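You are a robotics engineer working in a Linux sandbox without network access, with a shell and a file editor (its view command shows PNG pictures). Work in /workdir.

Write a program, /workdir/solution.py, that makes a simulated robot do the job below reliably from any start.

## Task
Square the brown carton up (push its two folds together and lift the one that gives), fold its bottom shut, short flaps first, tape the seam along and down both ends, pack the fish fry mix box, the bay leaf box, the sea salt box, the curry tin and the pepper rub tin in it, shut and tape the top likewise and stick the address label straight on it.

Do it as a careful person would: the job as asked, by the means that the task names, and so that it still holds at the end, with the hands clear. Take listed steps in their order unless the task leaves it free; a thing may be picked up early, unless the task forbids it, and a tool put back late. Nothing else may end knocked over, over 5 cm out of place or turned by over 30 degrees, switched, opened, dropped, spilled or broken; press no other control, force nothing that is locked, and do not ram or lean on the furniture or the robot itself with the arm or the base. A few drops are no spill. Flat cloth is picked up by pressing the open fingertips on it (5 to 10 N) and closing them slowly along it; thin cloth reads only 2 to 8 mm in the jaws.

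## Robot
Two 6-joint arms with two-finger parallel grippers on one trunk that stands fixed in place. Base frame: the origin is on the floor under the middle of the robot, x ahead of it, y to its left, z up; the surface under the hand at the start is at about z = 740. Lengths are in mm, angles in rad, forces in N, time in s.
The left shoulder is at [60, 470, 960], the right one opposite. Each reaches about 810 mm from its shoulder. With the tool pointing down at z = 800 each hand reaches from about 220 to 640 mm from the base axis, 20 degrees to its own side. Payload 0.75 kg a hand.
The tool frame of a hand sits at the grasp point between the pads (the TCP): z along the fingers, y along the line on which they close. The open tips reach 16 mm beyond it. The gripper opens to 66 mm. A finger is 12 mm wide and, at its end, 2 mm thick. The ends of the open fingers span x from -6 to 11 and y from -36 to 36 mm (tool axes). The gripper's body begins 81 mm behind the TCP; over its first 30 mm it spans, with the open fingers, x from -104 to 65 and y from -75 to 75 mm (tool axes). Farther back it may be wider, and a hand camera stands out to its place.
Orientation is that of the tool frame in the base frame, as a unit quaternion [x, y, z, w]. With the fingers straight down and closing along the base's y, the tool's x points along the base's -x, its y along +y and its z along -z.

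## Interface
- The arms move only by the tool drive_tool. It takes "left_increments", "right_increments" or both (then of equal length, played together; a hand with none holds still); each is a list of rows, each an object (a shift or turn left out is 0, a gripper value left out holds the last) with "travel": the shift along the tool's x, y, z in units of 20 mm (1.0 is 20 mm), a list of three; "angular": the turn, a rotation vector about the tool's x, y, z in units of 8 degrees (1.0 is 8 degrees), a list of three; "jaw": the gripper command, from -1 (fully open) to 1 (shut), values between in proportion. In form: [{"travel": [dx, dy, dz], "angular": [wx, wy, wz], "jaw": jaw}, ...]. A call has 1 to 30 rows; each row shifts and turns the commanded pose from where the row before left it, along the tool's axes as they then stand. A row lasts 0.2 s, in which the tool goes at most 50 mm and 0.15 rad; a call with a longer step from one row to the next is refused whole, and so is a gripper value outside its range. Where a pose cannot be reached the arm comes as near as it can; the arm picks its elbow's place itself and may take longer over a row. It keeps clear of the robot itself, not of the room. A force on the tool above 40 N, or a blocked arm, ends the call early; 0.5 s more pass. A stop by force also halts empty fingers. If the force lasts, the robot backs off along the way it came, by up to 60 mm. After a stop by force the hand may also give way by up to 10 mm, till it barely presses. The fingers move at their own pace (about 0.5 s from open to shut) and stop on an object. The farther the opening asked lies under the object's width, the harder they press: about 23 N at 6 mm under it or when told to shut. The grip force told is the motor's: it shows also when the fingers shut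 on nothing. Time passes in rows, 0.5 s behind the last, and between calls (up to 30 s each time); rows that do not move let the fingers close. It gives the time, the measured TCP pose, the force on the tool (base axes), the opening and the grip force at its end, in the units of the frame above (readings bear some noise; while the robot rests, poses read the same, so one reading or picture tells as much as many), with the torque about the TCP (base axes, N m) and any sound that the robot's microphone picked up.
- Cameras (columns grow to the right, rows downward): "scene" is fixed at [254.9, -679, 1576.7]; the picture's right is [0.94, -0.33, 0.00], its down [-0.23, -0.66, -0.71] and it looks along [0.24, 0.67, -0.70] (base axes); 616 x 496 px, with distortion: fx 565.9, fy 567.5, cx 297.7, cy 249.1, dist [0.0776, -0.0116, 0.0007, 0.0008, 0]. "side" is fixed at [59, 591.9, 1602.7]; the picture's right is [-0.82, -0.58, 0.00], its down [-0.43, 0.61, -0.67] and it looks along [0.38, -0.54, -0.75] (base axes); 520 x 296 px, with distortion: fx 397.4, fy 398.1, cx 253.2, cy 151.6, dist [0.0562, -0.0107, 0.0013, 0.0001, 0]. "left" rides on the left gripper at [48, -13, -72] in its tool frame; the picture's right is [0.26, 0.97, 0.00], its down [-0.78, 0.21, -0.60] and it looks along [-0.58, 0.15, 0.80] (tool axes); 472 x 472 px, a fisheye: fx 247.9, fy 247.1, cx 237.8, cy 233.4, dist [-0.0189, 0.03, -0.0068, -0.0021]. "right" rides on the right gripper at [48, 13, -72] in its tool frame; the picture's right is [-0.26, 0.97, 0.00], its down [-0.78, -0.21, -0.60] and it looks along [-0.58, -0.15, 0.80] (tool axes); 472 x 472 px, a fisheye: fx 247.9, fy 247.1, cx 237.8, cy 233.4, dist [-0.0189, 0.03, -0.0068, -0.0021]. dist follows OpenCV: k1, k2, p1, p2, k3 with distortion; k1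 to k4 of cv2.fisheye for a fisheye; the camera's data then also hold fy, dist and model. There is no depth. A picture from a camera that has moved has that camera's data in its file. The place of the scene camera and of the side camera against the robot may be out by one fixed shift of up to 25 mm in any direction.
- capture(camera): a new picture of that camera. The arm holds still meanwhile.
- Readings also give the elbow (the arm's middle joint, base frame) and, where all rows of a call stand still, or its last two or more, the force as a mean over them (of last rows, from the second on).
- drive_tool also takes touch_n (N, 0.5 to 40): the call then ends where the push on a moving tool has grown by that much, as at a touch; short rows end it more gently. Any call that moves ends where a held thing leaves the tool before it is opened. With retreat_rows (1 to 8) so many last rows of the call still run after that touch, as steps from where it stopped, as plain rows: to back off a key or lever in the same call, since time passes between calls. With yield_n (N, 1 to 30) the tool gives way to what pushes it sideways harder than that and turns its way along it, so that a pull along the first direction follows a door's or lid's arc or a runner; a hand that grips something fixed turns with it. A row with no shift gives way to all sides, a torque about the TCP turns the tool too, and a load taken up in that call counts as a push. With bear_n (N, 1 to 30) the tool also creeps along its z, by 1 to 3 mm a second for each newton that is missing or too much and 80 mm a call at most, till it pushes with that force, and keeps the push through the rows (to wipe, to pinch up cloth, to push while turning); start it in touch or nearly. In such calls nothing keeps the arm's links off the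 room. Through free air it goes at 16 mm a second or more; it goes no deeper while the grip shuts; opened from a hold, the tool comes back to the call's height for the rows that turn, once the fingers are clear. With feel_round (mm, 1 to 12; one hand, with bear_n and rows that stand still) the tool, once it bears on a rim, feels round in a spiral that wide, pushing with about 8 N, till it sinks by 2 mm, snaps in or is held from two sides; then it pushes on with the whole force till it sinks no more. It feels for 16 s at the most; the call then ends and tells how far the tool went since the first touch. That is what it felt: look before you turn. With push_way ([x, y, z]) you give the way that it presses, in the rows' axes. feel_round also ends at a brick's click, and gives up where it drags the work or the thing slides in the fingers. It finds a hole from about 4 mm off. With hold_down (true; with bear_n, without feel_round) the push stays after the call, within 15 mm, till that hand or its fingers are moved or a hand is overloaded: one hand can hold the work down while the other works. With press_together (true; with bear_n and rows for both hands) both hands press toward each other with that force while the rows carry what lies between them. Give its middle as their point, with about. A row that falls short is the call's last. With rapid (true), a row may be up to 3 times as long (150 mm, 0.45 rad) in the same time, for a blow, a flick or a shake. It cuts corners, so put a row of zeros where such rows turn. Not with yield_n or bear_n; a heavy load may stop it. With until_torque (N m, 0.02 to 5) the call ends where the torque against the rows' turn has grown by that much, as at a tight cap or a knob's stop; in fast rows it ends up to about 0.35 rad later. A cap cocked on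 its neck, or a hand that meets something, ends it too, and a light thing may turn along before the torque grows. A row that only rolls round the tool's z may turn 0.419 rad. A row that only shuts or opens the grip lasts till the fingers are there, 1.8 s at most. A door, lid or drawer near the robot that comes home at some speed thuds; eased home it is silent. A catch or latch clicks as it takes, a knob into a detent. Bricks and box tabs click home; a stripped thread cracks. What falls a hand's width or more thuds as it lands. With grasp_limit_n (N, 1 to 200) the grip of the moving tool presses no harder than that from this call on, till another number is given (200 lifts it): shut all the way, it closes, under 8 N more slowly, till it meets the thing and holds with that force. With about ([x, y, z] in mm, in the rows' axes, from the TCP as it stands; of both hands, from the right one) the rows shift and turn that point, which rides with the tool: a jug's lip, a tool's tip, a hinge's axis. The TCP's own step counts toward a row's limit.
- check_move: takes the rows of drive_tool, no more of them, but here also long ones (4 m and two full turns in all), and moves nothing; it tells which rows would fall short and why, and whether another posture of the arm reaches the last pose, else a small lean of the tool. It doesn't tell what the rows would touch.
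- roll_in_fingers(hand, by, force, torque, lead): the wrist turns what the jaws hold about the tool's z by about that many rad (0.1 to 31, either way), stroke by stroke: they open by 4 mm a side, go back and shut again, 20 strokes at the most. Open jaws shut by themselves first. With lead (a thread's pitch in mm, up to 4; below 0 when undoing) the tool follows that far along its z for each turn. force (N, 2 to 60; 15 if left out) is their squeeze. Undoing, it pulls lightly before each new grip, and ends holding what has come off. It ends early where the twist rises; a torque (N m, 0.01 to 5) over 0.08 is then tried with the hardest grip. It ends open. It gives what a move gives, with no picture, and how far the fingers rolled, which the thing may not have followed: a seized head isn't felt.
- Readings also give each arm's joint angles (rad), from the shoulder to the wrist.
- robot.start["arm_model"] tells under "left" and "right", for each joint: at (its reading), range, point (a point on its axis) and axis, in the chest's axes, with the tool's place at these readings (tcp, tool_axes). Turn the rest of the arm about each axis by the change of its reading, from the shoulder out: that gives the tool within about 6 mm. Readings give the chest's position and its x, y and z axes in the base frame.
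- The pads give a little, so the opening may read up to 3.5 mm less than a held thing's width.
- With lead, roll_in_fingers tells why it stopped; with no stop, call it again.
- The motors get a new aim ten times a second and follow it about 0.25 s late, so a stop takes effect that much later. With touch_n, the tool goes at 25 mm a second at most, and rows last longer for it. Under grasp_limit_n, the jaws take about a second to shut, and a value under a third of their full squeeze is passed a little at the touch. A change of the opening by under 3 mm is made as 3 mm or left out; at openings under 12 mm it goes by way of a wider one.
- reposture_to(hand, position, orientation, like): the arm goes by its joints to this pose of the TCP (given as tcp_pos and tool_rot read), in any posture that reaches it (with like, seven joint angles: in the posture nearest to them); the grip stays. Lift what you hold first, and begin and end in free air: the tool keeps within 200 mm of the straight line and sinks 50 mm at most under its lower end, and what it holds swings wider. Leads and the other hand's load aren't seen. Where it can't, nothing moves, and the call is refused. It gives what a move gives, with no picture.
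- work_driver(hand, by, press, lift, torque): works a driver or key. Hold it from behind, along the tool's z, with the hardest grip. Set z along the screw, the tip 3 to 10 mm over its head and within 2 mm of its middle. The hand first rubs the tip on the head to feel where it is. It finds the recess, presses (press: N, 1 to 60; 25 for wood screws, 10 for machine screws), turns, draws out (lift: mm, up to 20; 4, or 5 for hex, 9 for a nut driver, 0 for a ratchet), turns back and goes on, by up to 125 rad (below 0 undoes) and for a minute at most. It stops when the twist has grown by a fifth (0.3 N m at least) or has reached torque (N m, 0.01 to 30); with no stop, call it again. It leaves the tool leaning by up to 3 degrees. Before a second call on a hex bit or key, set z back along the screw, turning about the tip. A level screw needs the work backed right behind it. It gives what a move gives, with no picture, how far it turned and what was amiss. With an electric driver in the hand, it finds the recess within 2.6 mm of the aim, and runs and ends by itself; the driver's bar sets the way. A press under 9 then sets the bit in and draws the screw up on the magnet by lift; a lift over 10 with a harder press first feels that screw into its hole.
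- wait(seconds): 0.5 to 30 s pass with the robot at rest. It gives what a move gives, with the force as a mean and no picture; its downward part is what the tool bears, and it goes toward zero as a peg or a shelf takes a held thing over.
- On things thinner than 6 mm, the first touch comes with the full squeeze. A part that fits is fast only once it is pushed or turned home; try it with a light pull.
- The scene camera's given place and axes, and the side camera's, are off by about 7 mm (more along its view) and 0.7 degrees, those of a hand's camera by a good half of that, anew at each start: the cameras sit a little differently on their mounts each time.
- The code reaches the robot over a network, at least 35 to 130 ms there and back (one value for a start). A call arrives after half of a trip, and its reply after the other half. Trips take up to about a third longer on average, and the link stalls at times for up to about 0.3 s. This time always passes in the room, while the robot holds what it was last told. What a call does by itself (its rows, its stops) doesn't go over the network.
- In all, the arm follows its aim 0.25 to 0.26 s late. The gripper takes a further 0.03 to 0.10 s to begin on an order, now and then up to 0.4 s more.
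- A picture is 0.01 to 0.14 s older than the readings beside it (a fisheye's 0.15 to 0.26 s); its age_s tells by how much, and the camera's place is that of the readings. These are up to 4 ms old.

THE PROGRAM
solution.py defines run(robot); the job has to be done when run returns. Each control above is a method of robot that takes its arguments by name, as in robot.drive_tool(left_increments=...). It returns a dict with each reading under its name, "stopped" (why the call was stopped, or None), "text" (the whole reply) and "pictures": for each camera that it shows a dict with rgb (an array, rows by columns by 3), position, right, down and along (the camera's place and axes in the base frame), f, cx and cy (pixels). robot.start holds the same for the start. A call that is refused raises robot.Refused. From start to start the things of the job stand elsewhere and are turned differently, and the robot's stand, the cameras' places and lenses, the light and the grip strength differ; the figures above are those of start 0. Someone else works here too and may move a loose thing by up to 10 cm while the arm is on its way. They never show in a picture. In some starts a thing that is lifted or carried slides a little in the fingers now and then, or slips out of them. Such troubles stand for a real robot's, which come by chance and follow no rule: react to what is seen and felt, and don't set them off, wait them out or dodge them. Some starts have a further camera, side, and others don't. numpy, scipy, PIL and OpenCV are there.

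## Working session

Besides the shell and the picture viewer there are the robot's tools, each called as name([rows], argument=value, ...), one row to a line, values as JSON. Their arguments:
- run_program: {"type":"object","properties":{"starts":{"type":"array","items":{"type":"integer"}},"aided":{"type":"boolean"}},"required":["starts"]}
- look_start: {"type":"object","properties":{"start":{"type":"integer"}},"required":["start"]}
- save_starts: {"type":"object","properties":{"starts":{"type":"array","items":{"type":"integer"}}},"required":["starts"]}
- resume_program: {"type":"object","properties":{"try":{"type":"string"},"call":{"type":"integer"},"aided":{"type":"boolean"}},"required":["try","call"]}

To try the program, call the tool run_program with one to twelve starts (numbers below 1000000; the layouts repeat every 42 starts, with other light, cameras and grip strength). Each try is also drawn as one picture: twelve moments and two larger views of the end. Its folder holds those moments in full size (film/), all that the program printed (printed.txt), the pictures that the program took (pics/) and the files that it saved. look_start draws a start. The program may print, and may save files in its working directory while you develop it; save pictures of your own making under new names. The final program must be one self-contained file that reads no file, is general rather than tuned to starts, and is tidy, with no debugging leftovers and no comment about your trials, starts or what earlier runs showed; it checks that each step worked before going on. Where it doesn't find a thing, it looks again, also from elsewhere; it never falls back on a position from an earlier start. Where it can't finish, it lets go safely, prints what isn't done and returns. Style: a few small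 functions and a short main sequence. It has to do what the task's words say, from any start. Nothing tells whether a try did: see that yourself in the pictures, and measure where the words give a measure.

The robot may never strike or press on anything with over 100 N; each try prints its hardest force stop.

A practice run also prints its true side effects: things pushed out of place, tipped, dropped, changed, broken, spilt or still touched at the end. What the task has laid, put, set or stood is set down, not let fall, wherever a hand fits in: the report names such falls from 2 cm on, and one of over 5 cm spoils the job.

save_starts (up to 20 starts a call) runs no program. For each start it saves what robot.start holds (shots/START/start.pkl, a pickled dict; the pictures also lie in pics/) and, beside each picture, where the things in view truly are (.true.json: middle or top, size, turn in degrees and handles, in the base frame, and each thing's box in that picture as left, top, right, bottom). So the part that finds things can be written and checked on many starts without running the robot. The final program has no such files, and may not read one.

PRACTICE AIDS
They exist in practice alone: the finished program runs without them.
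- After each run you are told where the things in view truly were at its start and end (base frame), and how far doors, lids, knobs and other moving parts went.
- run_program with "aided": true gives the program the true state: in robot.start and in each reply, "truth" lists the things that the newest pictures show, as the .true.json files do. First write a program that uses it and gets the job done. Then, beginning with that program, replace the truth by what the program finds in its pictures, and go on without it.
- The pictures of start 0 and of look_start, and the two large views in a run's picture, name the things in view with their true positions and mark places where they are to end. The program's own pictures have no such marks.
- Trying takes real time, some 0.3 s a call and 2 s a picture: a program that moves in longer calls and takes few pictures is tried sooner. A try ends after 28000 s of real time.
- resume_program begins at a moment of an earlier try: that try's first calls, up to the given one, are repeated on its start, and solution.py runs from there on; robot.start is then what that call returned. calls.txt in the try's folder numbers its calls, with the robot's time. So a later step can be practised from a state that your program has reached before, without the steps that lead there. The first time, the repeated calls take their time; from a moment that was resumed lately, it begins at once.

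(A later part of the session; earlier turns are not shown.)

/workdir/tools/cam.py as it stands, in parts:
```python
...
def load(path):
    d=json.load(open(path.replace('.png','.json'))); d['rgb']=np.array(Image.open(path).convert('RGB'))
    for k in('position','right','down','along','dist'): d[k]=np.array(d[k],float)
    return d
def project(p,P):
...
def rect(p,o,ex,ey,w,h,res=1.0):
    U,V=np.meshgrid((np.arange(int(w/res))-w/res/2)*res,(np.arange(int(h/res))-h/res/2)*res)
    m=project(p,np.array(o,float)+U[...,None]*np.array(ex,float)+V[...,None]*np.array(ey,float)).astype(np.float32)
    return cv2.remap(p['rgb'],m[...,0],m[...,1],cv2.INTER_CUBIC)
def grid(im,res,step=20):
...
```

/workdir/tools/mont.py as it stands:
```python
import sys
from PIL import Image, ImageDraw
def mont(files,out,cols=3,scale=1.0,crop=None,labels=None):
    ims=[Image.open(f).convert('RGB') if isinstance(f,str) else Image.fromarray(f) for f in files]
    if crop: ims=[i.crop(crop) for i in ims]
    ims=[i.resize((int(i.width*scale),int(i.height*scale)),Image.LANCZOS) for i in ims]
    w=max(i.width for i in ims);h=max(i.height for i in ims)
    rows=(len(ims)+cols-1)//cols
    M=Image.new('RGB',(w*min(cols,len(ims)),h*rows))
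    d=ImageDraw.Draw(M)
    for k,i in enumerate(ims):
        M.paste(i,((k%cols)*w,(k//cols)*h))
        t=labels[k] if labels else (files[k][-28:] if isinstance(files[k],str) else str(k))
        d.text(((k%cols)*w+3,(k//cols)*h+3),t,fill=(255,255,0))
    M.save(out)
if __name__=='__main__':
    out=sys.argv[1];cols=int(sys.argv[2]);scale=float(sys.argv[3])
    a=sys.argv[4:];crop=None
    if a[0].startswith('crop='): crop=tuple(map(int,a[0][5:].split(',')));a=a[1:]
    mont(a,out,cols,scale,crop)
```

View /workdir/v/a.png

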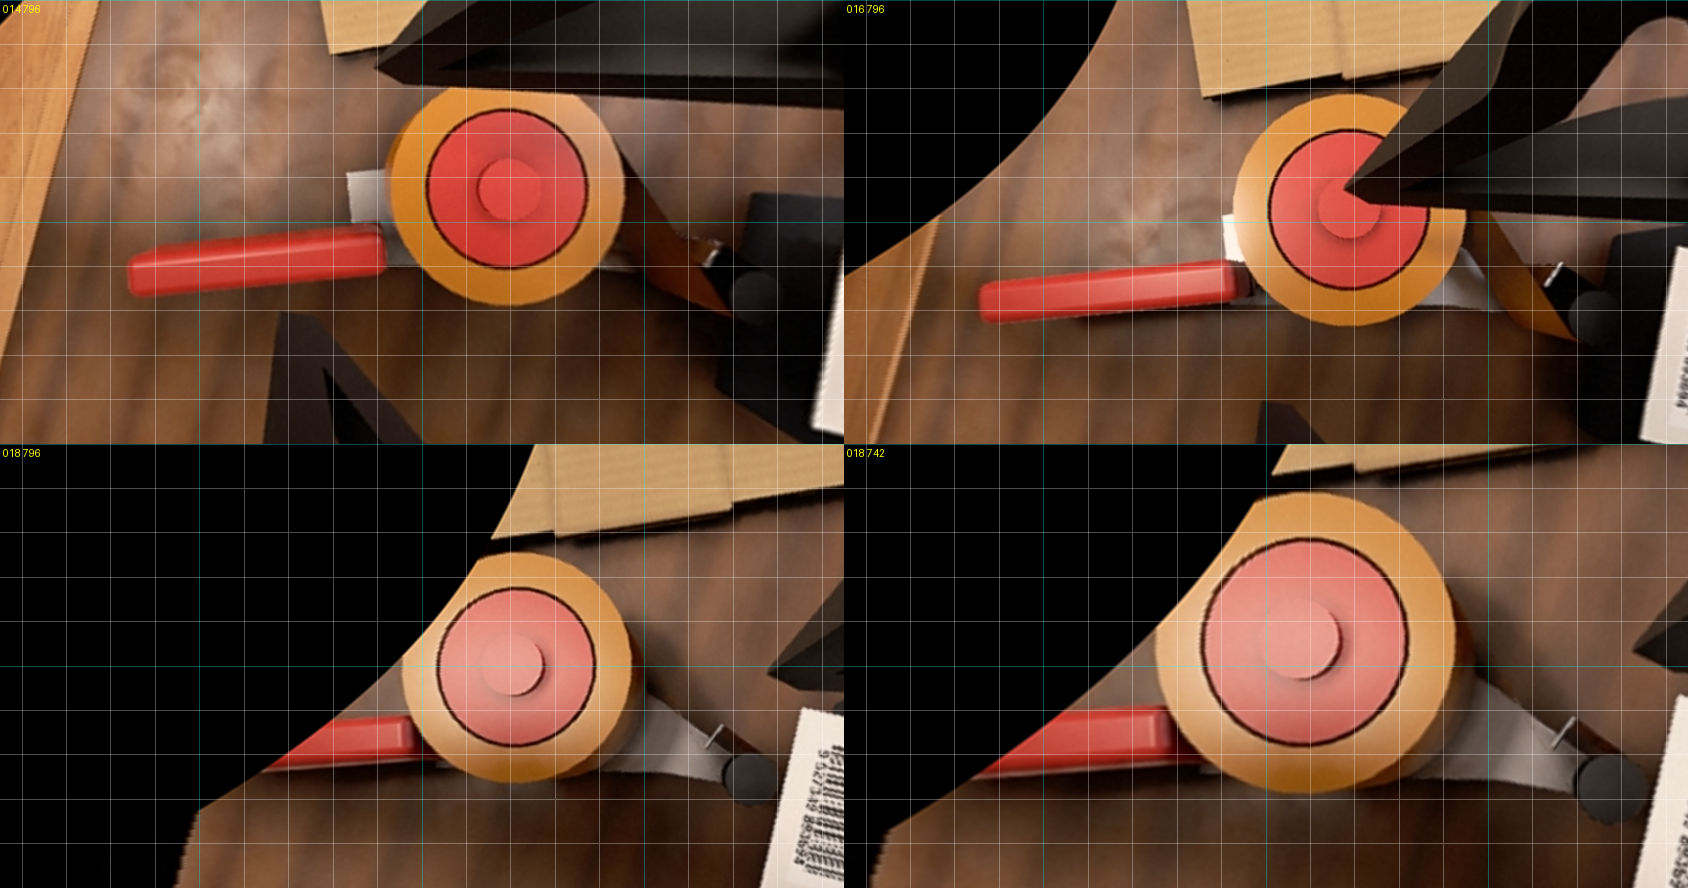

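View /workdir/v/b.png

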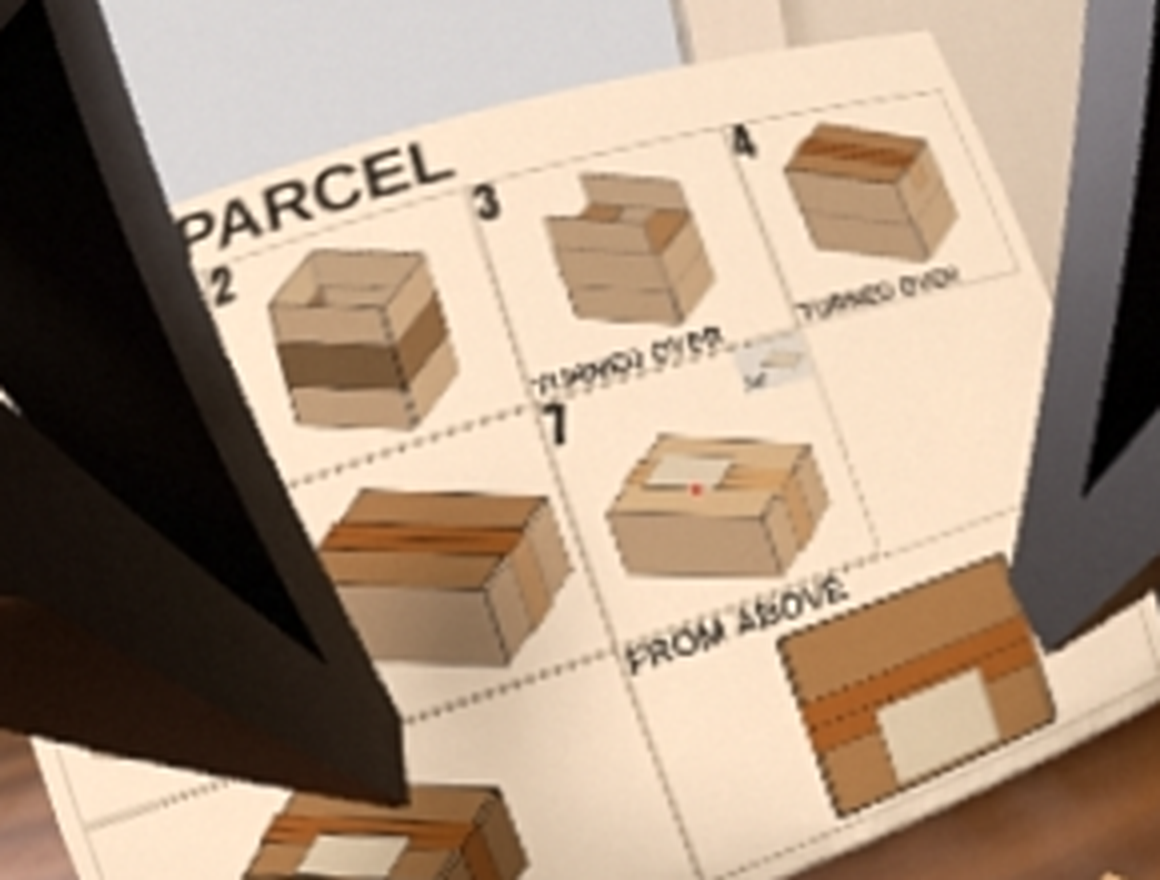

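```bash
cd /workdir
cat > src/kin.py <<'E'
import numpy as np
from scipy.spatial.transform import Rotation as Rot

def unit(v):
    v=np.asarray(v,float); return v/np.linalg.norm(v)
def rot(w): return Rot.from_rotvec(w).as_matrix()
def log(R): return Rot.from_matrix(R).as_rotvec()
def frame(z,y):
    z=unit(z); y=np.asarray(y,float); y=unit(y-z*(y@z)); return np.column_stack([np.cross(y,z),y,z])
def pose(p,R=np.eye(3)):
    T=np.eye(4); T[:3,:3]=R; T[:3,3]=p; return T
X,Y,Z=np.eye(3)
def fk(side,q,full=False):
    # q: 6 joints
    sh=np.array([60,470*side,960.])
    R=rot(-side*q[0]*Z); pts=[sh,sh]; ax=[-side*Z,R@Y]
    R=R@rot(q[1]*Y); el=sh+R@[60,0,300]; pts.append(el); ax.append(R@Y)
    R=R@rot(q[2]*Y); wr=el+R@[0,0,300]; pts+=[wr,wr,wr]; ax.append(-side*R@Z)
    R=R@rot(-side*q[3]*Z); ax.append(R@Y)
    R=R@rot(q[4]*Y); ax.append(-side*R@Z)
    R=R@rot(-side*q[5]*Z)
    T=pose(wr+R@[0,0,199.7],R)
    if full:
        J=np.array([np.r_[np.cross(a,T[:3,3]-p),a] for a,p in zip(ax,pts)]).T
        return T,J,pts
    return T
LO=np.array([-3.054,-1.815,0.035,-3.054,-1.833,-3.054]); HI=np.array([3.054,1.222,3.107,3.054,2.199,3.054])
def ik(side,T,flip=False):
    sh=np.array([60,470*side,960.]); w=T[:3,3]-199.7*T[:3,2]-sh
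    yaw=np.arctan2(w[1],w[0]); r=np.hypot(w[0],w[1]); d=np.hypot(r,w[2]); a=np.hypot(60,300); off=np.arctan2(60,300)
    c=(d*d-a*a-300**2)/(2*a*300)
    if abs(c)>1: return None
    bend=np.arccos(c); q1=np.arctan2(r,w[2])-np.arctan2(300*np.sin(bend),a+300*c)-off; q2=bend+off
    M=(rot(yaw*Z)@rot((q1+q2)*Y)).T@T[:3,:3]
    s=-1 if flip else 1
    q4=s*np.arccos(np.clip(M[2,2],-1,1)); q3=np.arctan2(s*M[1,2],s*M[0,2]); q5=np.arctan2(s*M[2,1],-s*M[2,0])
    return np.array([-side*yaw,q1,q2,-side*q3,q4,-side*q5])
def margin(q): return -1 if q is None else min(np.min(q-LO),np.min(HI-q),q[2]-0.35)
E
cat src/kin.py > solution.py; cat >> solution.py <<'E'
import pickle
def run(robot):
    last=robot.start; S={'left':1,'right':-1}
    meas=lambda h: pose(last[h+'_tcp_pos'],Rot.from_quat(last[h+'_tool_rot']).as_matrix())
    cmd={h:meas(h) for h in S}
    def rows(A,B,n):
        w=log(A[:3,:3].T@B[:3,:3]); return [{'travel':list((A[:3,:3]@rot(w*i/n)).T@(B-A)[:3,3]/n/20),'angular':list(np.degrees(w)/n/8)} for i in range(n)]
    def okpath(h,A,B):
        w=log(A[:3,:3].T@B[:3,:3]); qp=None
        for t in np.linspace(0,1,15):
            q=ik(S[h],pose(A[:3,3]+t*(B-A)[:3,3],A[:3,:3]@rot(w*t)))
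            if margin(q)<0.12 or q[4]<0.35 or (qp is not None and abs(q-qp).max()>0.6): return False
            qp=q
        return True
    C=np.array([t['centre'] for t in robot.start['truth'] if t['name']=='brown carton'][0])+[20,-80,0]
    rng=np.random.default_rng(1); D=[]
    for k in range(40):
        tg={}
        for h,s in S.items():
            for it in range(3000):
                if k%4==3:
                    B=cmd[h]@pose(rng.normal(size=3)*8,rot(rng.normal(size=3)*0.04))
                else:
                    p=np.array([rng.uniform(300,480),s*rng.uniform(130,300)-40,rng.uniform(880,1050)])
                    look=unit(C+rng.normal(size=3)*[50,50,0]-p); a=rng.uniform(-np.pi,np.pi)
                    R=frame(look,[np.cos(a),np.sin(a),0])@rot(Y*0.5)
                    B=pose(p,R)
                if B[2,2]<0.1 and okpath(h,cmd[h],B): break
            else: B=cmd[h]
            tg[h]=B
        n=int(max(2,*[max(np.linalg.norm((tg[h]-cmd[h])[:3,3])/30,np.linalg.norm(log(cmd[h][:3,:3].T@tg[h][:3,:3]))/0.12)+1 for h in S]))
        last=robot.drive_tool(**{h+'_increments':rows(cmd[h],tg[h],n) for h in S})
        cmd=tg
        first={k:v for k,v in last.items() if k not in('truth','pictures')}
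        w=robot.wait(seconds=0.5)
        pics={h:robot.capture(camera=h)['pictures'][h] for h in S}
        D.append(dict(cmd=dict(cmd),first=first,wait={k:v for k,v in w.items() if k not in('truth','pictures')},pics=pics))
        if last['stopped']: print(k,last['stopped'])
    pickle.dump((D,{k:v for k,v in robot.start.items()}),open('id.pkl','wb'))
E
python3 - <<'E'
import sys,pickle; sys.path.insert(0,'/workdir/src')
from kin import *
d=pickle.load(open('/workdir/shots/0/start.pkl','rb'))
for h,s in(('left',1),('right',-1)):
    q=np.delete(d['arm_model'][h]['at'],2); T,J,_=fk(s,q,True); print(np.round(T,3),d[h+'_tcp_pos'],ik(s,T)-q); print(np.round(J[3:].T,3)); print(d['arm_model'][h]['axis'])
E
```

```text
[[-1.000000e+00  3.000000e-03 -1.600000e-02  3.408330e+02]
 [ 3.000000e-03  1.000000e+00  1.400000e-02  2.421850e+02]
 [ 1.600000e-02  1.400000e-02 -1.000000e+00  1.012584e+03]
 [ 0.000000e+00  0.000000e+00  0.000000e+00  1.000000e+00]] [340.5, 242.4, 1012.5] [ 0.00000000e+00 -3.81639165e-17 -6.66133815e-16 -4.11996826e-18
  6.66133815e-16  1.11022302e-16]
[[-0.    -0.    -1.   ]
 [ 0.63   0.776  0.   ]
 [ 0.63   0.776  0.   ]
 [-0.767  0.623  0.152]
 [ 0.63   0.776  0.   ]
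 [ 0.016 -0.014  1.   ]]
[[0.0, 0.0, -1.0], [0.6302, 0.7765, 0.0], [0.0, 0.0, 0.0], [0.6302, 0.7765, 0.0], [-0.7674, 0.6228, 0.1525], [0.6302, 0.7764, 0.0004], [0.0162, -0.0137, 0.9998]]
[[-1.000000e+00 -9.000000e-03 -1.500000e-02  3.453480e+02]
 [-9.000000e-03  1.000000e+00 -2.000000e-02 -6.662400e+01]
 [ 1.500000e-02 -1.900000e-02 -1.000000e+00  1.022824e+03]
 [ 0.000000e+00  0.000000e+00  0.000000e+00  1.000000e+00]] [345.0, -66.8, 1023.0] [-1.11022302e-16  0.00000000e+00 -1.11022302e-16 -2.60208521e-17
  0.00000000e+00 -1.11022302e-16]
[[ 0.     0.     1.   ]
 [-0.816  0.578  0.   ]
 [-0.816  0.578  0.   ]
 [ 0.575  0.812  0.105]
 [-0.816  0.578  0.001]
 [-0.015 -0.02  -1.   ]]
[[0.0, 0.0, 1.0], [-0.8161, 0.5779, 0.0], [0.0, 0.0, 0.0], [-0.8161, 0.5779, 0.0], [0.5746, 0.8116, 0.1052], [-0.8162, 0.5778, 0.001], [-0.0151, -0.0196, -0.9997]]
```

run_program(starts=[27,32], aided=true)

```text
start 27: the program ran to its end; ended at 187 s after 160 calls; force stops 0; side effects: none; picture: runs/005_start27/film.png
truly, at the start (base frame, mm): brown carton middle [395.0, -45.0, 742.0], turned -90.0 degrees; fish fry mix box middle [375.0, 275.0, 772.0], turned 135.0 degrees; brown carton inside top [350.0, -45.0, 828.0], turned -90.0 degrees; bay leaf box middle [482.0, 306.0, 767.0], turned 135.0 degrees; sea salt box middle [483.0, 446.0, 769.0], turned 135.0 degrees; curry tin middle [412.0, 383.0, 772.0], turned 132.0 degrees; pepper rub tin middle [554.0, 368.0, 772.0], turned 132.0 degrees; address label middle [639.0, -430.0, 815.0], turned -90.0 degrees; brown carton front bottom flap middle [301.0, -45.0, 742.0], turned to 0.0 degrees (shut 90.0, open 0.0); brown carton left bottom flap middle [305.0, -10.0, 749.0], turned to 0.0 degrees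 (shut 90.0, open 0.0); brown carton left wall middle [395.0, -10.0, 749.0], turned to 2.0 degrees (shut 90.0, open 0.0); brown carton back bottom flap middle [301.0, -215.0, 752.0], turned to 0.0 degrees (shut 90.0, open 0.0); brown carton back wall middle [395.0, -215.0, 752.0], turned to 178.0 degrees (shut 90.0, open 0.0); seasoning board middle [445.0, 339.0, 746.0], turned 132.0 degrees; brown carton left top flap middle [485.0, -10.0, 749.0], turned to 0.0 degrees (shut 90.0, open 0.0); brown carton front top flap middle [489.0, -45.0, 742.0], turned to 0.0 degrees (shut 90.0, open 0.0)
truly, at the end (base frame, mm): brown carton middle [395.0, -45.0, 742.0], turned -90.0 degrees; fish fry mix box middle [375.0, 275.0, 772.0], turned 135.0 degrees; brown carton inside top [350.0, -45.0, 828.0], turned -90.0 degrees; bay leaf box middle [482.0, 306.0, 767.0], turned 135.0 degrees; sea salt box middle [483.0, 446.0, 769.0], turned 135.0 degrees; curry tin middle [412.0, 383.0, 772.0], turned 132.0 degrees; pepper rub tin middle [554.0, 368.0, 772.0], turned 132.0 degrees; address label middle [639.0, -430.0, 815.0], turned -90.0 degrees; brown carton right wall middle [395.0, -250.0, 745.0], turned to 2.0 degrees (shut 90.0, open 0.0); red tape gun middle [410.0, -450.0, 769.0], turned 0.0 degrees; brown carton right bottom flap middle [305.0, -250.0, 745.0], turned to -0.0 degrees (shut 90.0, open 0.0); brown carton back wall middle [395.0, -215.0, 752.0], turned to 178.0 degrees (shut 90.0, open 0.0); brown carton back bottom flap middle [301.0, -215.0, 752.0], turned to 0.0 degrees (shut 90.0, open 0.0); brown carton right top flap middle [485.0, -250.0, 745.0], turned to -0.0 degrees (shut 90.0, open 0.0); brown carton back top flap middle [489.0, -215.0, 752.0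], turned to 0.0 degrees (shut 90.0, open 0.0); brown carton left wall middle [395.0, -10.0, 749.0], turned to 2.0 degrees (shut 90.0, open 0.0)
truly, parts that move: brown carton front bottom flap turns from 90 (shut) to 0 (open) degrees: 0 at the start, 0 to 0 on the way, 0 at the end; brown carton left bottom flap turns from 90 (shut) to 0 (open) degrees: 0 at the start, 0 to 0 on the way, 0 at the end; brown carton left wall turns from 90 (shut) to 0 (open) degrees: 2 at the start, 2 to 2 on the way, 2 at the end; brown carton back bottom flap turns from 90 (shut) to 0 (open) degrees: 0 at the start, 0 to 0 on the way, 0 at the end; brown carton back wall turns from 90 (shut) to 0 (open) degrees: 178 at the start, 178 to 178 on the way, 178 at the end; brown carton left top flap turns from 90 (shut) to 0 (open) degrees: 0 at the start, 0 to 0 on the way, 0 at the end; brown carton front top flap turns from 90 (shut) to 0 (open) degrees: 0 at the start, 0 to 0 on the way, 0 at the end; brown carton back top flap turns from 90 (shut) to 0 (open) degrees: 0 at the start, 0 to 0 on the way, 0 at the end

start 32: the program ran to its end; ended at 184 s after 160 calls; force stops 0; side effects: none; picture: runs/005_start32/film.png
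truly, at the start (base frame, mm): brown carton middle [395.0, -45.0, 742.0], turned -90.0 degrees; fish fry mix box middle [458.0, 175.0, 772.0], turned 180.0 degrees; brown carton inside top [350.0, -45.0, 828.0], turned -90.0 degrees; bay leaf box middle [514.0, 272.0, 767.0], turned 180.0 degrees; sea salt box middle [417.0, 373.0, 769.0], turned 180.0 degrees; curry tin middle [409.0, 278.0, 772.0], turned 177.0 degrees; pepper rub tin middle [522.0, 367.0, 772.0], turned 177.0 degrees; address label middle [639.0, -430.0, 815.0], turned -90.0 degrees; seasoning board middle [464.0, 270.0, 746.0], turned 177.0 degrees; brown carton left bottom flap middle [305.0, -10.0, 749.0], turned to 0.0 degrees (shut 90.0, open 0.0); brown carton left wall middle [395.0, -10.0, 749.0], turned to 2.0 degrees (shut 90.0, open 0.0); brown carton front bottom flap middle [301.0, -45.0, 742.0], turned to 0.0 degrees (shut 90.0, open 0.0); brown carton back bottom flap middle [301.0, -215.0, 752.0], turned to 0.0 degrees (shut 90.0, open 0.0); brown carton left top flap middle [485.0, -10.0, 749.0], turned to 0.0 degrees (shut 90.0, open 0.0); brown carton back wall middle [395.0, -215.0, 752.0], turned to 178.0 degrees (shut 90.0, open 0.0); brown carton front top flap middle [489.0, -45.0, 742.0], turned to 0.0 degrees (shut 90.0, open 0.0)
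truly, at the end (base frame, mm): brown carton middle [395.0, -45.0, 742.0], turned -90.0 degrees; fish fry mix box middle [458.0, 175.0, 772.0], turned 180.0 degrees; brown carton inside top [350.0, -45.0, 828.0], turned -90.0 degrees; bay leaf box middle [514.0, 272.0, 767.0], turned 180.0 degrees; sea salt box middle [417.0, 373.0, 769.0], turned 180.0 degrees; curry tin middle [409.0, 278.0, 772.0], turned 177.0 degrees; pepper rub tin middle [522.0, 367.0, 772.0], turned 177.0 degrees; address label middle [639.0, -430.0, 815.0], turned -90.0 degrees; brown carton right bottom flap middle [305.0, -250.0, 745.0], turned to -0.0 degrees (shut 90.0, open 0.0); brown carton right wall middle [395.0, -250.0, 745.0], turned to 2.0 degrees (shut 90.0, open 0.0); red tape gun middle [410.0, -450.0, 769.0], turned 0.0 degrees; brown carton back bottom flap middle [301.0, -215.0, 752.0], turned to 0.0 degrees (shut 90.0, open 0.0); brown carton back wall middle [395.0, -215.0, 752.0], turned to 178.0 degrees (shut 90.0, open 0.0); brown carton right top flap middle [485.0, -250.0, 745.0], turned to -0.0 degrees (shut 90.0, open 0.0); brown carton back top flap middle [489.0, -215.0, 752.0], turned to 0.0 degrees (shut 90.0, open 0.0); brown carton left wall middle [395.0, -10.0, 749.0], turned to 2.0 degrees (shut 90.0, open 0.0)
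truly, parts that move: brown carton left bottom flap turns from 90 (shut) to 0 (open) degrees: 0 at the start, 0 to 0 on the way, 0 at the end; brown carton left wall turns from 90 (shut) to 0 (open) degrees: 2 at the start, 2 to 2 on the way, 2 at the end; brown carton front bottom flap turns from 90 (shut) to 0 (open) degrees: 0 at the start, 0 to 0 on the way, 0 at the end; brown carton back bottom flap turns from 90 (shut) to 0 (open) degrees: 0 at the start, 0 to 0 on the way, 0 at the end; brown carton left top flap turns from 90 (shut) to 0 (open) degrees: 0 at the start, 0 to 0 on the way, 0 at the end; brown carton back wall turns from 90 (shut) to 0 (open) degrees: 178 at the start, 178 to 178 on the way, 178 at the end; brown carton front top flap turns from 90 (shut) to 0 (open) degrees: 0 at the start, 0 to 0 on the way, 0 at the end; brown carton right wall turns from 90 (shut) to 0 (open) degrees: 2 at the start, 2 to 2 on the way, 2 at the end
```

```bash
cd /workdir; ls runs runs/*start27
```

```text
runs:
004_start0
005_start27
005_start32

runs/005_start27:
calls.txt
film
film.png
id.pkl
pics
printed.txt
solution.py
```

```bash
cd /workdir; ls -la --time-style=full-iso runs/005_start*/id.pkl solution.py; cat > tools/idan.py <<'E'
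import sys,pickle; sys.path.insert(0,'/workdir/src')
from kin import *
np.set_printoptions(precision=3,suppress=True,linewidth=170)
for run in('005_start27','005_start32'):
  D,st=pickle.load(open(f'runs/{run}/id.pkl','rb'))
  for h,s in(('left',1),('right',-1)):
    E=[];TAU=[];DIR=[];Q=[];qp=ik(s,pose(st[h+'_tcp_pos'],Rot.from_quat(st[h+'_tool_rot']).as_matrix())); DE=[]
    for d in D:
        w=d['wait']; q=np.delete(w[h+'_joint angles'],2); qc=ik(s,d['cmd'][h]); T,J,_=fk(s,q,True); J[:3]/=1000
        f=np.r_[w.get(h+'_mean force',w[h+'_contact_force']),w[h+'_torque']]
        E.append(qc-q); TAU.append(J.T@f); DIR.append(np.sign(qc-qp)); qp=qc; Q.append(q); DE.append(np.array(w[h+'_tcp_pos'])-d['first'][h+'_tcp_pos'])
    E,TAU,DIR,Q=map(np.array,(E,TAU,DIR,Q))
    print(run,h,'creep',np.abs(DE).max(0))
    for j in range(6):
        g1=np.sin(Q[:,1]+.197);g2=np.sin(Q[:,1]+Q[:,2]); g3=np.array([fk(s,q,True)[1][2,4]/200 for q in Q]); g4=np.array([fk(s,q,True)[1][2,3]/200 for q in Q])
        A=np.c_[TAU[:,j],np.ones(len(E)),g1,g2,g3,g4]; c,*_=np.linalg.lstsq(A,E[:,j],rcond=None)
        A2=np.c_[DIR[:,j],np.ones(len(E))]; c2,*_=np.linalg.lstsq(A2,E[:,j],rcond=None)
        print(j,'std',np.round(E[:,j].std()*1e3,1),'fit(mrad)',c*1e3,'res',np.round((A@c-E[:,j]).std()*1e3,1),'| dir',c2*1e3,np.round((A2@c2-E[:,j]).std()*1e3,1),'tau',np.round(TAU[:,j].std(),2))
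print(D[0]['wait']['text'])
E
python3 tools/idan.py
```

```text
-rw-r--r-- 1 agent agent 56394961 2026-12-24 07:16:57.452888575 +0000 runs/005_start27/id.pkl
-rw-r--r-- 1 agent agent 56394972 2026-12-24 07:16:54.732888697 +0000 runs/005_start32/id.pkl
-rw-r--r-- 1 agent agent     3937 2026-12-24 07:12:35.315969621 +0000 solution.py
005_start27 left creep [1.2 0.8 1.1]
0 std 4.5 fit(mrad) [-2.889  1.604  3.786 -3.755 -0.135  0.213] res 3.7 | dir [2.671 0.652] 3.6 tau 0.79
1 std 8.4 fit(mrad) [-6.36  -2.407 -4.608  4.192  0.366 -0.449] res 5.8 | dir [ 6.242 -3.529] 5.6 tau 0.97
2 std 8.1 fit(mrad) [ -3.827 -15.866  15.993  15.592   8.829  -3.179] res 4.2 | dir [4.616 2.62 ] 6.7 tau 1.52
3 std 6.5 fit(mrad) [  2.556   0.642  14.954   4.723  -2.491 -11.745] res 4.6 | dir [-0.649  4.899] 6.4 tau 0.31
4 std 5.7 fit(mrad) [  0.847  25.856  -7.619 -31.832 -12.609  14.633] res 4.9 | dir [1.744 0.653] 5.4 tau 1.04
5 std 8.1 fit(mrad) [-44.05   -3.98  -14.822   9.777  10.432   1.311] res 4.4 | dir [5.129 0.986] 6.3 tau 0.11
005_start27 right creep [1.  0.7 1.2]
0 std 6.4 fit(mrad) [ -1.383 -19.471  -3.526  25.024   8.464  -2.608] res 5.8 | dir [4.041 2.033] 5.0 tau 0.82
1 std 9.9 fit(mrad) [ -3.337  32.744  11.079 -43.691 -26.255  -2.709] res 8.1 | dir [ 4.171 -8.147] 8.9 tau 0.78
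2 std 10.2 fit(mrad) [-4.781  1.301 17.802 -5.922 -0.281  1.499] res 4.0 | dir [6.077 3.145] 8.2 tau 1.89
3 std 5.8 fit(mrad) [ 3.266 -3.726  6.815 -6.06  -7.087 -4.798] res 5.2 | dir [ 2.078 -9.787] 5.5 tau 0.36
4 std 6.9 fit(mrad) [  1.732  -6.923  -5.968   8.976   0.548 -12.73 ] res 4.9 | dir [ 0.548 -5.451] 6.9 tau 1.21
5 std 8.4 fit(mrad) [-56.962 -11.405 -17.68   21.992  18.001  -8.395] res 5.9 | dir [5.996 3.282] 5.9 tau 0.08
005_start32 left creep [0.7 0.5 1.1]
0 std 5.6 fit(mrad) [-3.304 -1.215  3.183  1.284  0.384 -2.051] res 4.8 | dir [3.823 1.167] 4.0 tau 0.84
1 std 8.7 fit(mrad) [-5.475  2.571 -2.518 -2.034 -3.526  1.255] res 6.5 | dir [ 6.287 -2.483] 6.1 tau 1.09
2 std 8.9 fit(mrad) [ -4.341 -15.371  15.658  14.808   6.566  -2.327] res 3.7 | dir [5.76  2.002] 6.8 tau 1.69
3 std 6.5 fit(mrad) [  1.913  -7.207  14.584  17.017   3.856 -19.308] res 4.3 | dir [0.076 5.233] 6.5 tau 0.36
4 std 4.8 fit(mrad) [  0.957  27.33   -5.991 -36.261 -12.467  15.494] res 3.8 | dir [ 1.818 -0.326] 4.5 tau 1.11
5 std 6.8 fit(mrad) [-38.153   2.975  -9.86   -0.625   3.276   2.939] res 4.8 | dir [3.616 0.734] 5.8 tau 0.1
005_start32 right creep [0.9 1.  1.4]
0 std 5.2 fit(mrad) [ -1.553 -17.037 -10.913  27.144   9.642  -4.704] res 4.0 | dir [3.081 3.437] 4.2 tau 0.79
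1 std 9.5 fit(mrad) [ -4.482  31.21   12.73  -41.531 -22.702  -4.665] res 7.7 | dir [ 4.871 -7.297] 8.2 tau 0.78
2 std 8.8 fit(mrad) [-4.115 -3.342  7.671  2.478  4.077  0.234] res 4.4 | dir [5.928 2.627] 6.5 tau 1.82
3 std 5.8 fit(mrad) [  4.563 -26.711  -6.452  18.317  16.965  -5.022] res 4.6 | dir [  2.507 -10.691] 5.2 tau 0.35
4 std 7.4 fit(mrad) [  0.614  -5.018   4.024   2.346  -4.305 -12.714] res 5.5 | dir [ 0.725 -6.815] 7.3 tau 1.18
5 std 7.0 fit(mrad) [-43.132   8.026  -6.381   1.337  -1.036  -5.831] res 5.7 | dir [3.966 4.884] 5.8 tau 0.07
time_s: 4.5
left_tcp_pos: [393.8, 247.9, 907.5]
left_tool_rot: [-0.237, 0.676, -0.521, -0.464]
left_contact_force: [0.7, -1.1, 2.8]
left_mean force: [1.12, -1.05, 2.84]
left_torque: [0.2, 0.02, 0.0]
left_opening: 66.0
left_grip_force: 0.0
left_joint angles: [0.091, 0.682, 0.0, 1.833, 1.311, 1.724, 0.098]
left_elbow: [293.9, 449.0, 1155.1]
right_tcp_pos: [374.9, -260.9, 888.4]
right_tool_rot: [-0.291, 0.902, 0.32, -0.023]
right_contact_force: [-1.0, -0.4, 2.3]
right_mean force: [-0.56, 0.48, 2.43]
right_torque: [-0.13, -0.07, -0.07]
right_opening: 66.0
right_grip_force: 0.0
right_joint angles: [0.262, 0.272, 0.0, 1.967, 0.731, 1.122, -0.766]
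right_elbow: [192.9, -434.1, 1233.0]
chest position: [0.2, -0.1, 960.1]
chest axes: [[1.0, 0.0, 0.0], [0.0, 1.0, 0.0], [0.0, 0.0, 1.0]]
```

```bash
cd /workdir; python3 - <<'E'
import sys,pickle; sys.path.insert(0,'tools')
from cam import *; from mont import mont
D,st=pickle.load(open('runs/005_start27/id.pkl','rb'))
ims=[];L=[]
for k,h in((1,'left'),(2,'right'),(8,'right'),(12,'right'),(13,'left'),(17,'right')):
    p=D[k]['pics'][h]
    ims.append(grid(rect(p,[395,-130,752],[0,-1,0],[-1,0,0],480,330,0.6),0.6));L.append(f'{k} {h} {p["position"]}')
mont(ims,'v/a.png',2,1,labels=L)
E
```

```text
(no output)
```

View /workdir/v/a.png

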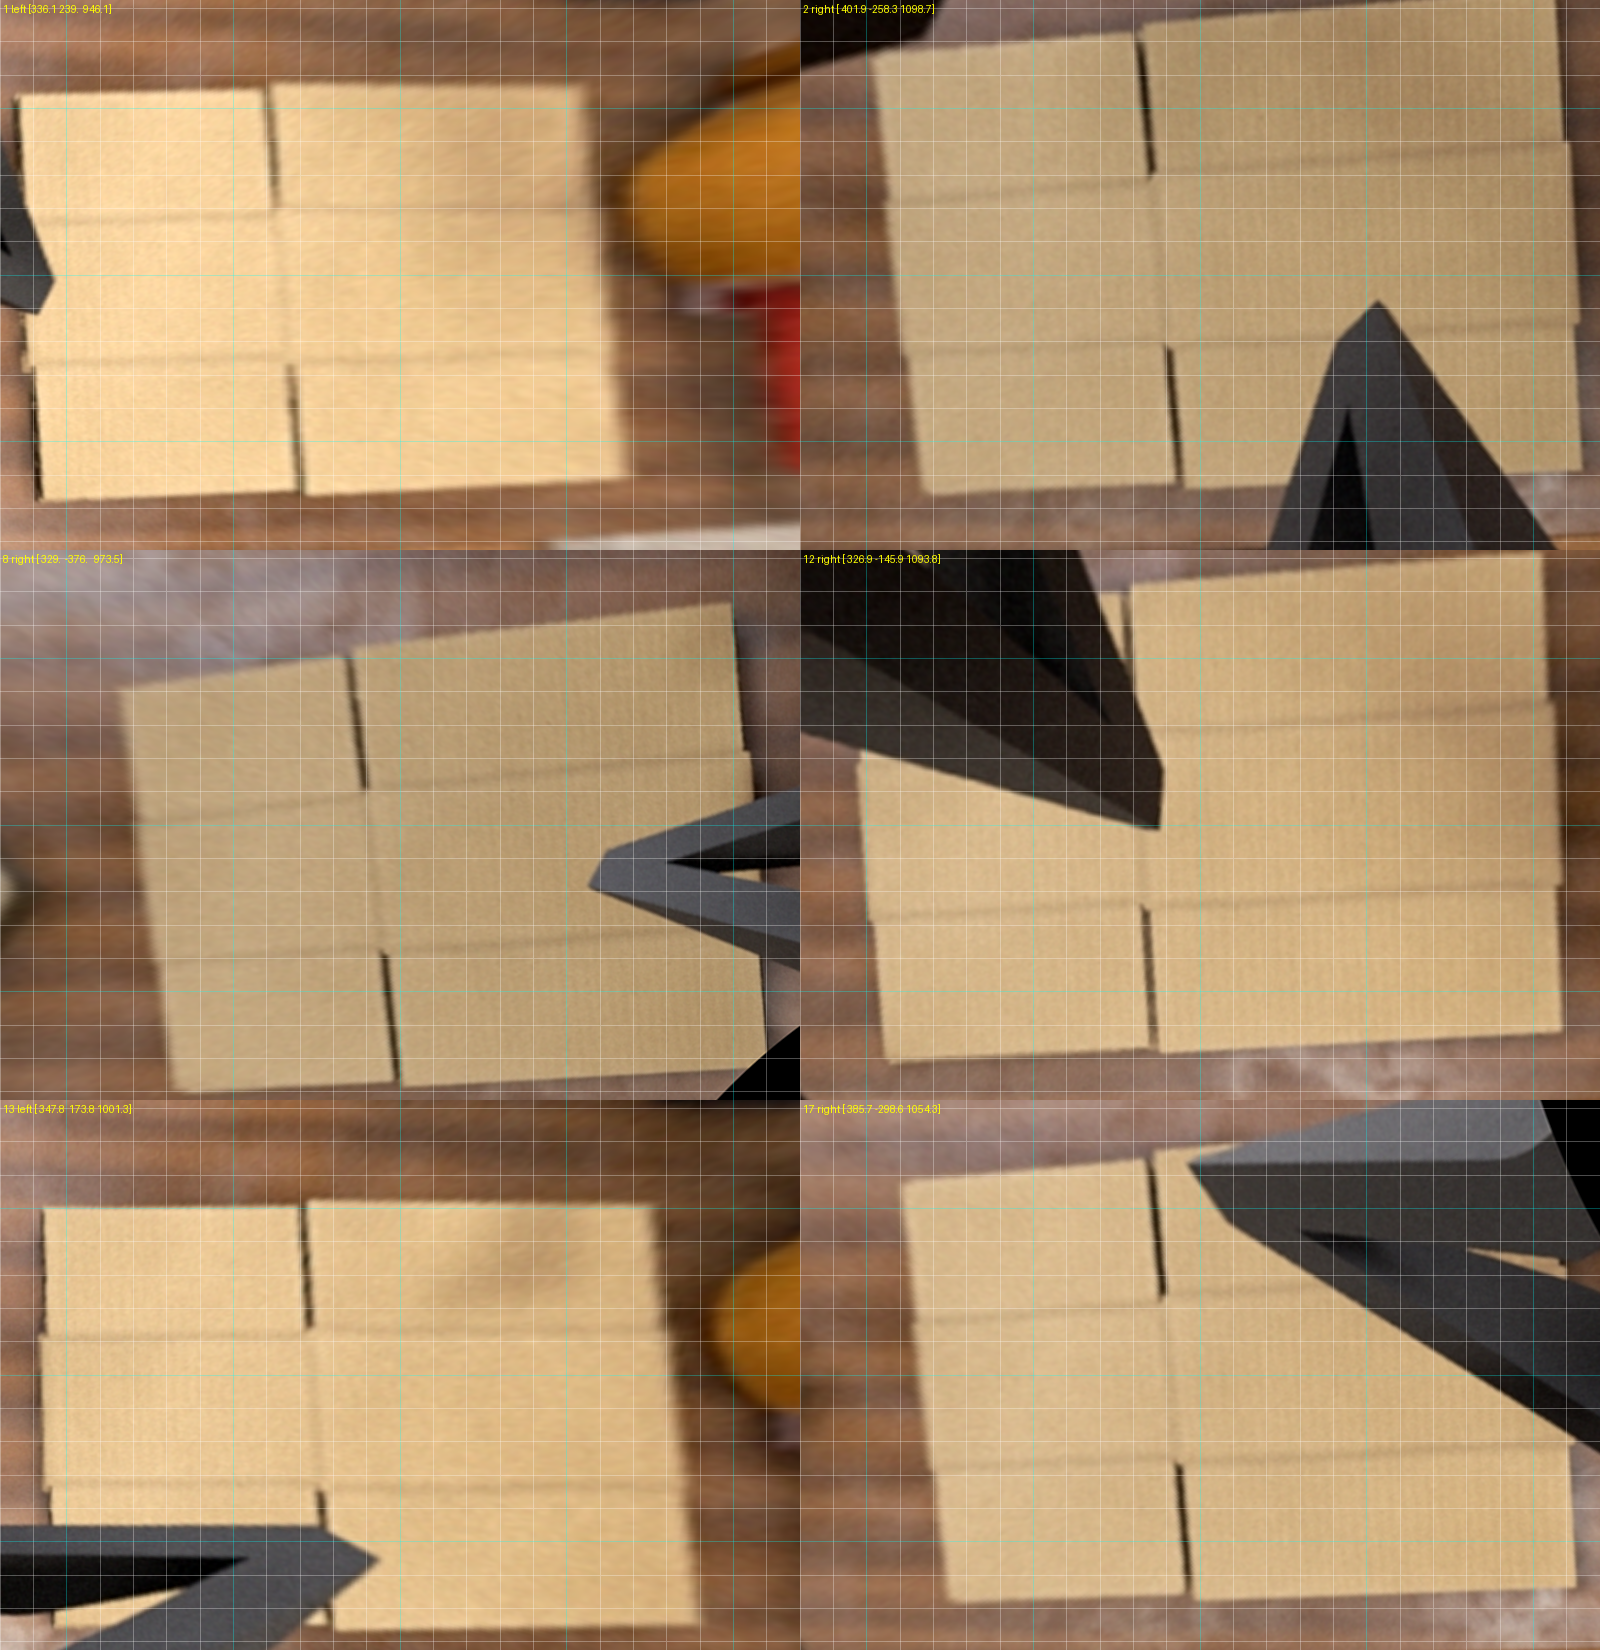

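```bash
cd /workdir; cat > tools/idfit.py <<'E'
import sys,pickle; sys.path.insert(0,'/workdir/src'); sys.path.insert(0,'tools')
from kin import *
from cam import *
from mont import mont
from scipy.optimize import least_squares
from scipy.ndimage import map_coordinates
np.set_printoptions(precision=2,suppress=True,linewidth=170)
def model(g):
    # segments (a0,b0,z0,a1,b1,z1, kind) inside on the left when seen from above; kind 0 step,1 dark line
    l,r,sb,lb=g
    zl=lambda a:746.5+(a+120)/170*6.5
    S=[]
    for s in(1,-1):
        S+=[((-110,s*sb,zl(-110)),(42,s*sb,zl(42)),(0,-s,0),0),((58,s*lb,753.5),(282,s*lb,753),(0,-s,0),0),
            ((50,s*55,753),(50,s*125,753),(1,0,0),1),((-110,s*46.5,zl(-110)),(42,s*46.5,zl(42)),(0,s,0),2),((58,s*50.5,753.5),(282,s*50.5,753),(0,s,0),2),
            ((r-3,s*55,752.5),(r-3,s*130,752.5),(-1,0,0),0),((l+3,s*55,746.5),(l+3,s*125,746.5),(1,0,0),0)]
    P=[];N=[];K=[]
    for a,b,n,k in S:
        a,b=np.array(a,float),np.array(b,float); m=14
        P+=list(a+(b-a)*np.linspace(0,1,m)[:,None]); N+=[n]*m; K+=[k]*m
    P=np.array(P);N=np.array(N,float); A=np.array([[0,-1,0],[1,0,0],[0,0,1.]])
    T=np.cross(N,[0,0,1])
    return P@A+[395,-45,0],N@A,T@A,np.array(K)
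def moved(p,x):
    R=rot(x[3:]); q=dict(p); q['position']=p['position']+x[:3]
    for k in('right','down','along'): q[k]=R@p[k]
    return q
G=[-120,290,131.5,135.5]
def fit(p,x):
    rgb=p['rgb'].astype(float); g=cv2.GaussianBlur(rgb[...,0]*.5+rgb[...,1]*.5,(0,0),0.7)
    chroma=cv2.erode(cv2.GaussianBlur(rgb[...,0]-rgb[...,2],(0,0),1),np.ones((1,1)))
    bad=cv2.dilate(cv2.morphologyEx(((chroma<12)&(g<150)).astype(np.uint8),cv2.MORPH_OPEN,np.ones((7,7))),np.ones((9,9)))
    P,N,T,K=model(G)
    for it,w in enumerate([26,22,18,12,8,4,2.5,2.5]):
        q=moved(p,x); u=project(q,P); t=project(q,P+T)-u; n=project(q,P+N)-u
        nn=np.c_[-t[:,1],t[:,0]]; nn/=np.linalg.norm(nn,axis=1,keepdims=True)+1e-9; nn*=np.sign((nn*n).sum(1))[:,None]
        s=np.arange(-w-2,w+2.01,0.25); xy=u[:,None]+s[None,:,None]*nn[:,None]
        tt=np.c_[-nn[:,1],nn[:,0]]
        pr=np.mean([map_coordinates(g,[(xy+d*tt[:,None])[...,1],(xy+d*tt[:,None])[...,0]],order=1,mode='nearest') for d in(-2,-1,0,1,2)],0)
        st=pr[:,12:-4]-pr[:,4:-12]; ln=(pr[:,:-16]+pr[:,16:])/2-pr[:,8:-8]
        if w>4: st=st*(pr[:,16:]>np.percentile(g,97)*.72)
        sc=np.where((K==0)[:,None],st,ln); i=sc.argmax(1); best=sc.max(1); m=u+s[8:-8][i][:,None]*nn
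        ok=(best>np.where(K==2,3,20))&(m>3).all(1)&(m<468).all(1)&((K==0)|(w<=4))
        mi=np.clip(m,0,471).astype(int); ok&=bad[mi[:,1],mi[:,0]]==0
        f=lambda x:np.r_[((project(moved(p,x),P[ok])-m[ok])*nn[ok]).sum(1),x[:3]/15,x[3:]/0.1]
        r=least_squares(f,x,loss='cauchy',f_scale=max(.4,w/6),x_scale=[1,1,1,.003,.003,.003]); x=r.x
    res=r.fun[:-6]; return x,(np.abs(res)<.7).sum(),np.median(np.abs(res)),np.sqrt(np.diag(np.linalg.inv(r.jac.T@r.jac)))*.4
if __name__=='__main__':
  out={}
  for run in('005_start27','005_start32'):
    D,st=pickle.load(open(f'runs/{run}/id.pkl','rb'));ims=[]
    for h,s in(('left',1),('right',-1)):
        out[run,h]=[]
        for k,d in enumerate(D):
            p=d['pics'][h]; x,n,med,sd=fit(p,np.zeros(6))
            w=d['wait']; T=pose(w[h+'_tcp_pos'],Rot.from_quat(w[h+'_tool_rot']).as_matrix())
            dp=p['position']+x[:3]+rot(x[3:])@(T[:3,3]-p['position'])-T[:3,3]
            out[run,h].append(dict(x=x,n=n,sd=sd,dp=dp,T=T,q=np.delete(w[h+'_joint angles'],2),qc=ik(s,d['cmd'][h])))
            if k<14 and run.endswith('27'): print(h,k,n,round(med,2),'dTCP',dp,'rot',np.degrees(x[3:]),'toolframe',np.degrees(T[:3,:3].T@x[3:]),'sd',sd[:3].max().round(1))
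            if k in(2,8) and h=='right' or k in (1,13) and h=='left': ims.append(grid(rect(moved(p,x),[395,-130,752],[0,-1,0],[-1,0,0],480,330,0.6),0.6))
    mont(ims,'v/a.png',2,.8)
  pickle.dump(out,open('v/idfit.pkl','wb'))
E
python3 tools/idfit.py
```

```text
left 0 156 0.25 dTCP [5.26 1.27 2.45] rot [-3.4  -3.32  0.27] toolframe [1.25 1.51 4.34] sd 0.8
left 1 172 0.24 dTCP [ 4.74 -0.31  2.95] rot [-2.86 -1.96 -1.88] toolframe [1.79 0.08 3.52] sd 0.7
left 2 155 0.25 dTCP [ 3.89 -1.21 -2.97] rot [-0.63 -0.67 -3.14] toolframe [ 1.64 -0.49  2.79] sd 1.2
left 3 145 0.25 dTCP [ 5.32 -1.92 -4.34] rot [-0.58 -0.41 -3.27] toolframe [ 1.81 -0.39  2.79] sd 1.0
left 4 156 0.23 dTCP [ 4.84  0.33 -3.28] rot [-1.36 -0.13 -3.68] toolframe [1.77 0.11 3.5 ] sd 1.1
left 5 138 0.25 dTCP [-1.26  4.62 -4.81] rot [ 0.87  0.54 -2.57] toolframe [ 0.93 -0.66  2.52] sd 1.2
left 6 147 0.24 dTCP [ 4.21  6.43 -2.89] rot [ 2.1  -0.15 -1.54] toolframe [0.87 0.73 2.35] sd 0.7
left 7 148 0.25 dTCP [ 4.93  6.77 -2.64] rot [ 2.26 -0.07 -1.42] toolframe [0.92 0.81 2.37] sd 0.8
left 8 152 0.25 dTCP [-0.29  2.88 -5.39] rot [ 0.48  0.16 -2.84] toolframe [ 0.32 -1.28  2.57] sd 1.2
left 9 179 0.25 dTCP [ 5.12 -0.04  1.02] rot [-3.16 -1.89 -2.17] toolframe [1.66 0.78 3.85] sd 0.9
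left 10 149 0.25 dTCP [ 0.44  1.2  -0.26] rot [-0.45 -0.78 -2.85] toolframe [ 1.11 -0.66  2.69] sd 0.5
left 11 151 0.26 dTCP [ 0.58  1.28 -0.12] rot [-0.62 -0.88 -2.82] toolframe [ 1.07 -0.75  2.72] sd 0.7
left 12 142 0.25 dTCP [8.47 2.09 4.47] rot [-2.04 -3.34 -0.22] toolframe [1.41 1.48 3.35] sd 0.6
left 13 144 0.24 dTCP [7.18 1.39 4.84] rot [-1.63 -3.48 -0.18] toolframe [1.13 1.61 3.31] sd 0.7
right 0 131 0.25 dTCP [ 9.16  9.37 -3.09] rot [ 2.5   2.61 -4.37] toolframe [-2.88 -2.19  4.36] sd 0.4
right 1 154 0.23 dTCP [ -8.1    0.4  -12.64] rot [ 2.36  2.82 -3.73] toolframe [ 1.46 -1.91  4.66] sd 1.0
right 2 151 0.22 dTCP [ -3.18   1.8  -13.75] rot [ 2.75  2.95 -3.94] toolframe [-1.21 -2.87  4.7 ] sd 0.7
right 3 144 0.22 dTCP [ -3.87   2.88 -12.78] rot [ 2.68  2.98 -3.88] toolframe [-1.02 -2.87  4.67] sd 0.7
right 4 156 0.24 dTCP [  0.49   3.66 -12.14] rot [ 3.13  3.93 -3.27] toolframe [-0.12 -1.84  5.71] sd 0.9
right 5 152 0.27 dTCP [ 5.56  8.38 -4.22] rot [ 2.42  2.94 -4.06] toolframe [-3.26 -1.8   4.14] sd 0.5
right 6 145 0.25 dTCP [12.32  0.56 -2.73] rot [ 2.81  2.34 -3.57] toolframe [-2.13  2.14  4.12] sd 0.7
right 7 148 0.26 dTCP [12.4  -0.15 -3.03] rot [ 2.9   2.35 -3.65] toolframe [-2.25  2.13  4.2 ] sd 0.6
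right 8 169 0.24 dTCP [16.46  1.5  -2.52] rot [ 2.86  2.1  -4.14] toolframe [-3.81 -1.35  3.67] sd 0.5
right 9 115 0.24 dTCP [ 7.19  3.01 -4.26] rot [ 1.63  2.79 -4.06] toolframe [-2.67  2.13  3.9 ] sd 0.6
right 10 111 0.27 dTCP [ -1.43  -3.72 -13.41] rot [ 1.79  1.32 -3.86] toolframe [-3.54 -1.31  2.35] sd 0.5
right 11 114 0.27 dTCP [ -1.71  -3.   -13.52] rot [ 1.87  1.39 -3.82] toolframe [-3.46 -1.44  2.44] sd 0.5
right 12 130 0.24 dTCP [  3.78  -5.88 -10.25] rot [ 1.79  1.89 -3.46] toolframe [-2.36  2.36  2.76] sd 0.8
right 13 108 0.22 dTCP [ 3.37  2.75 -3.79] rot [ 1.49  2.54 -3.82] toolframe [-3.25  1.82  3.06] sd 0.5
```

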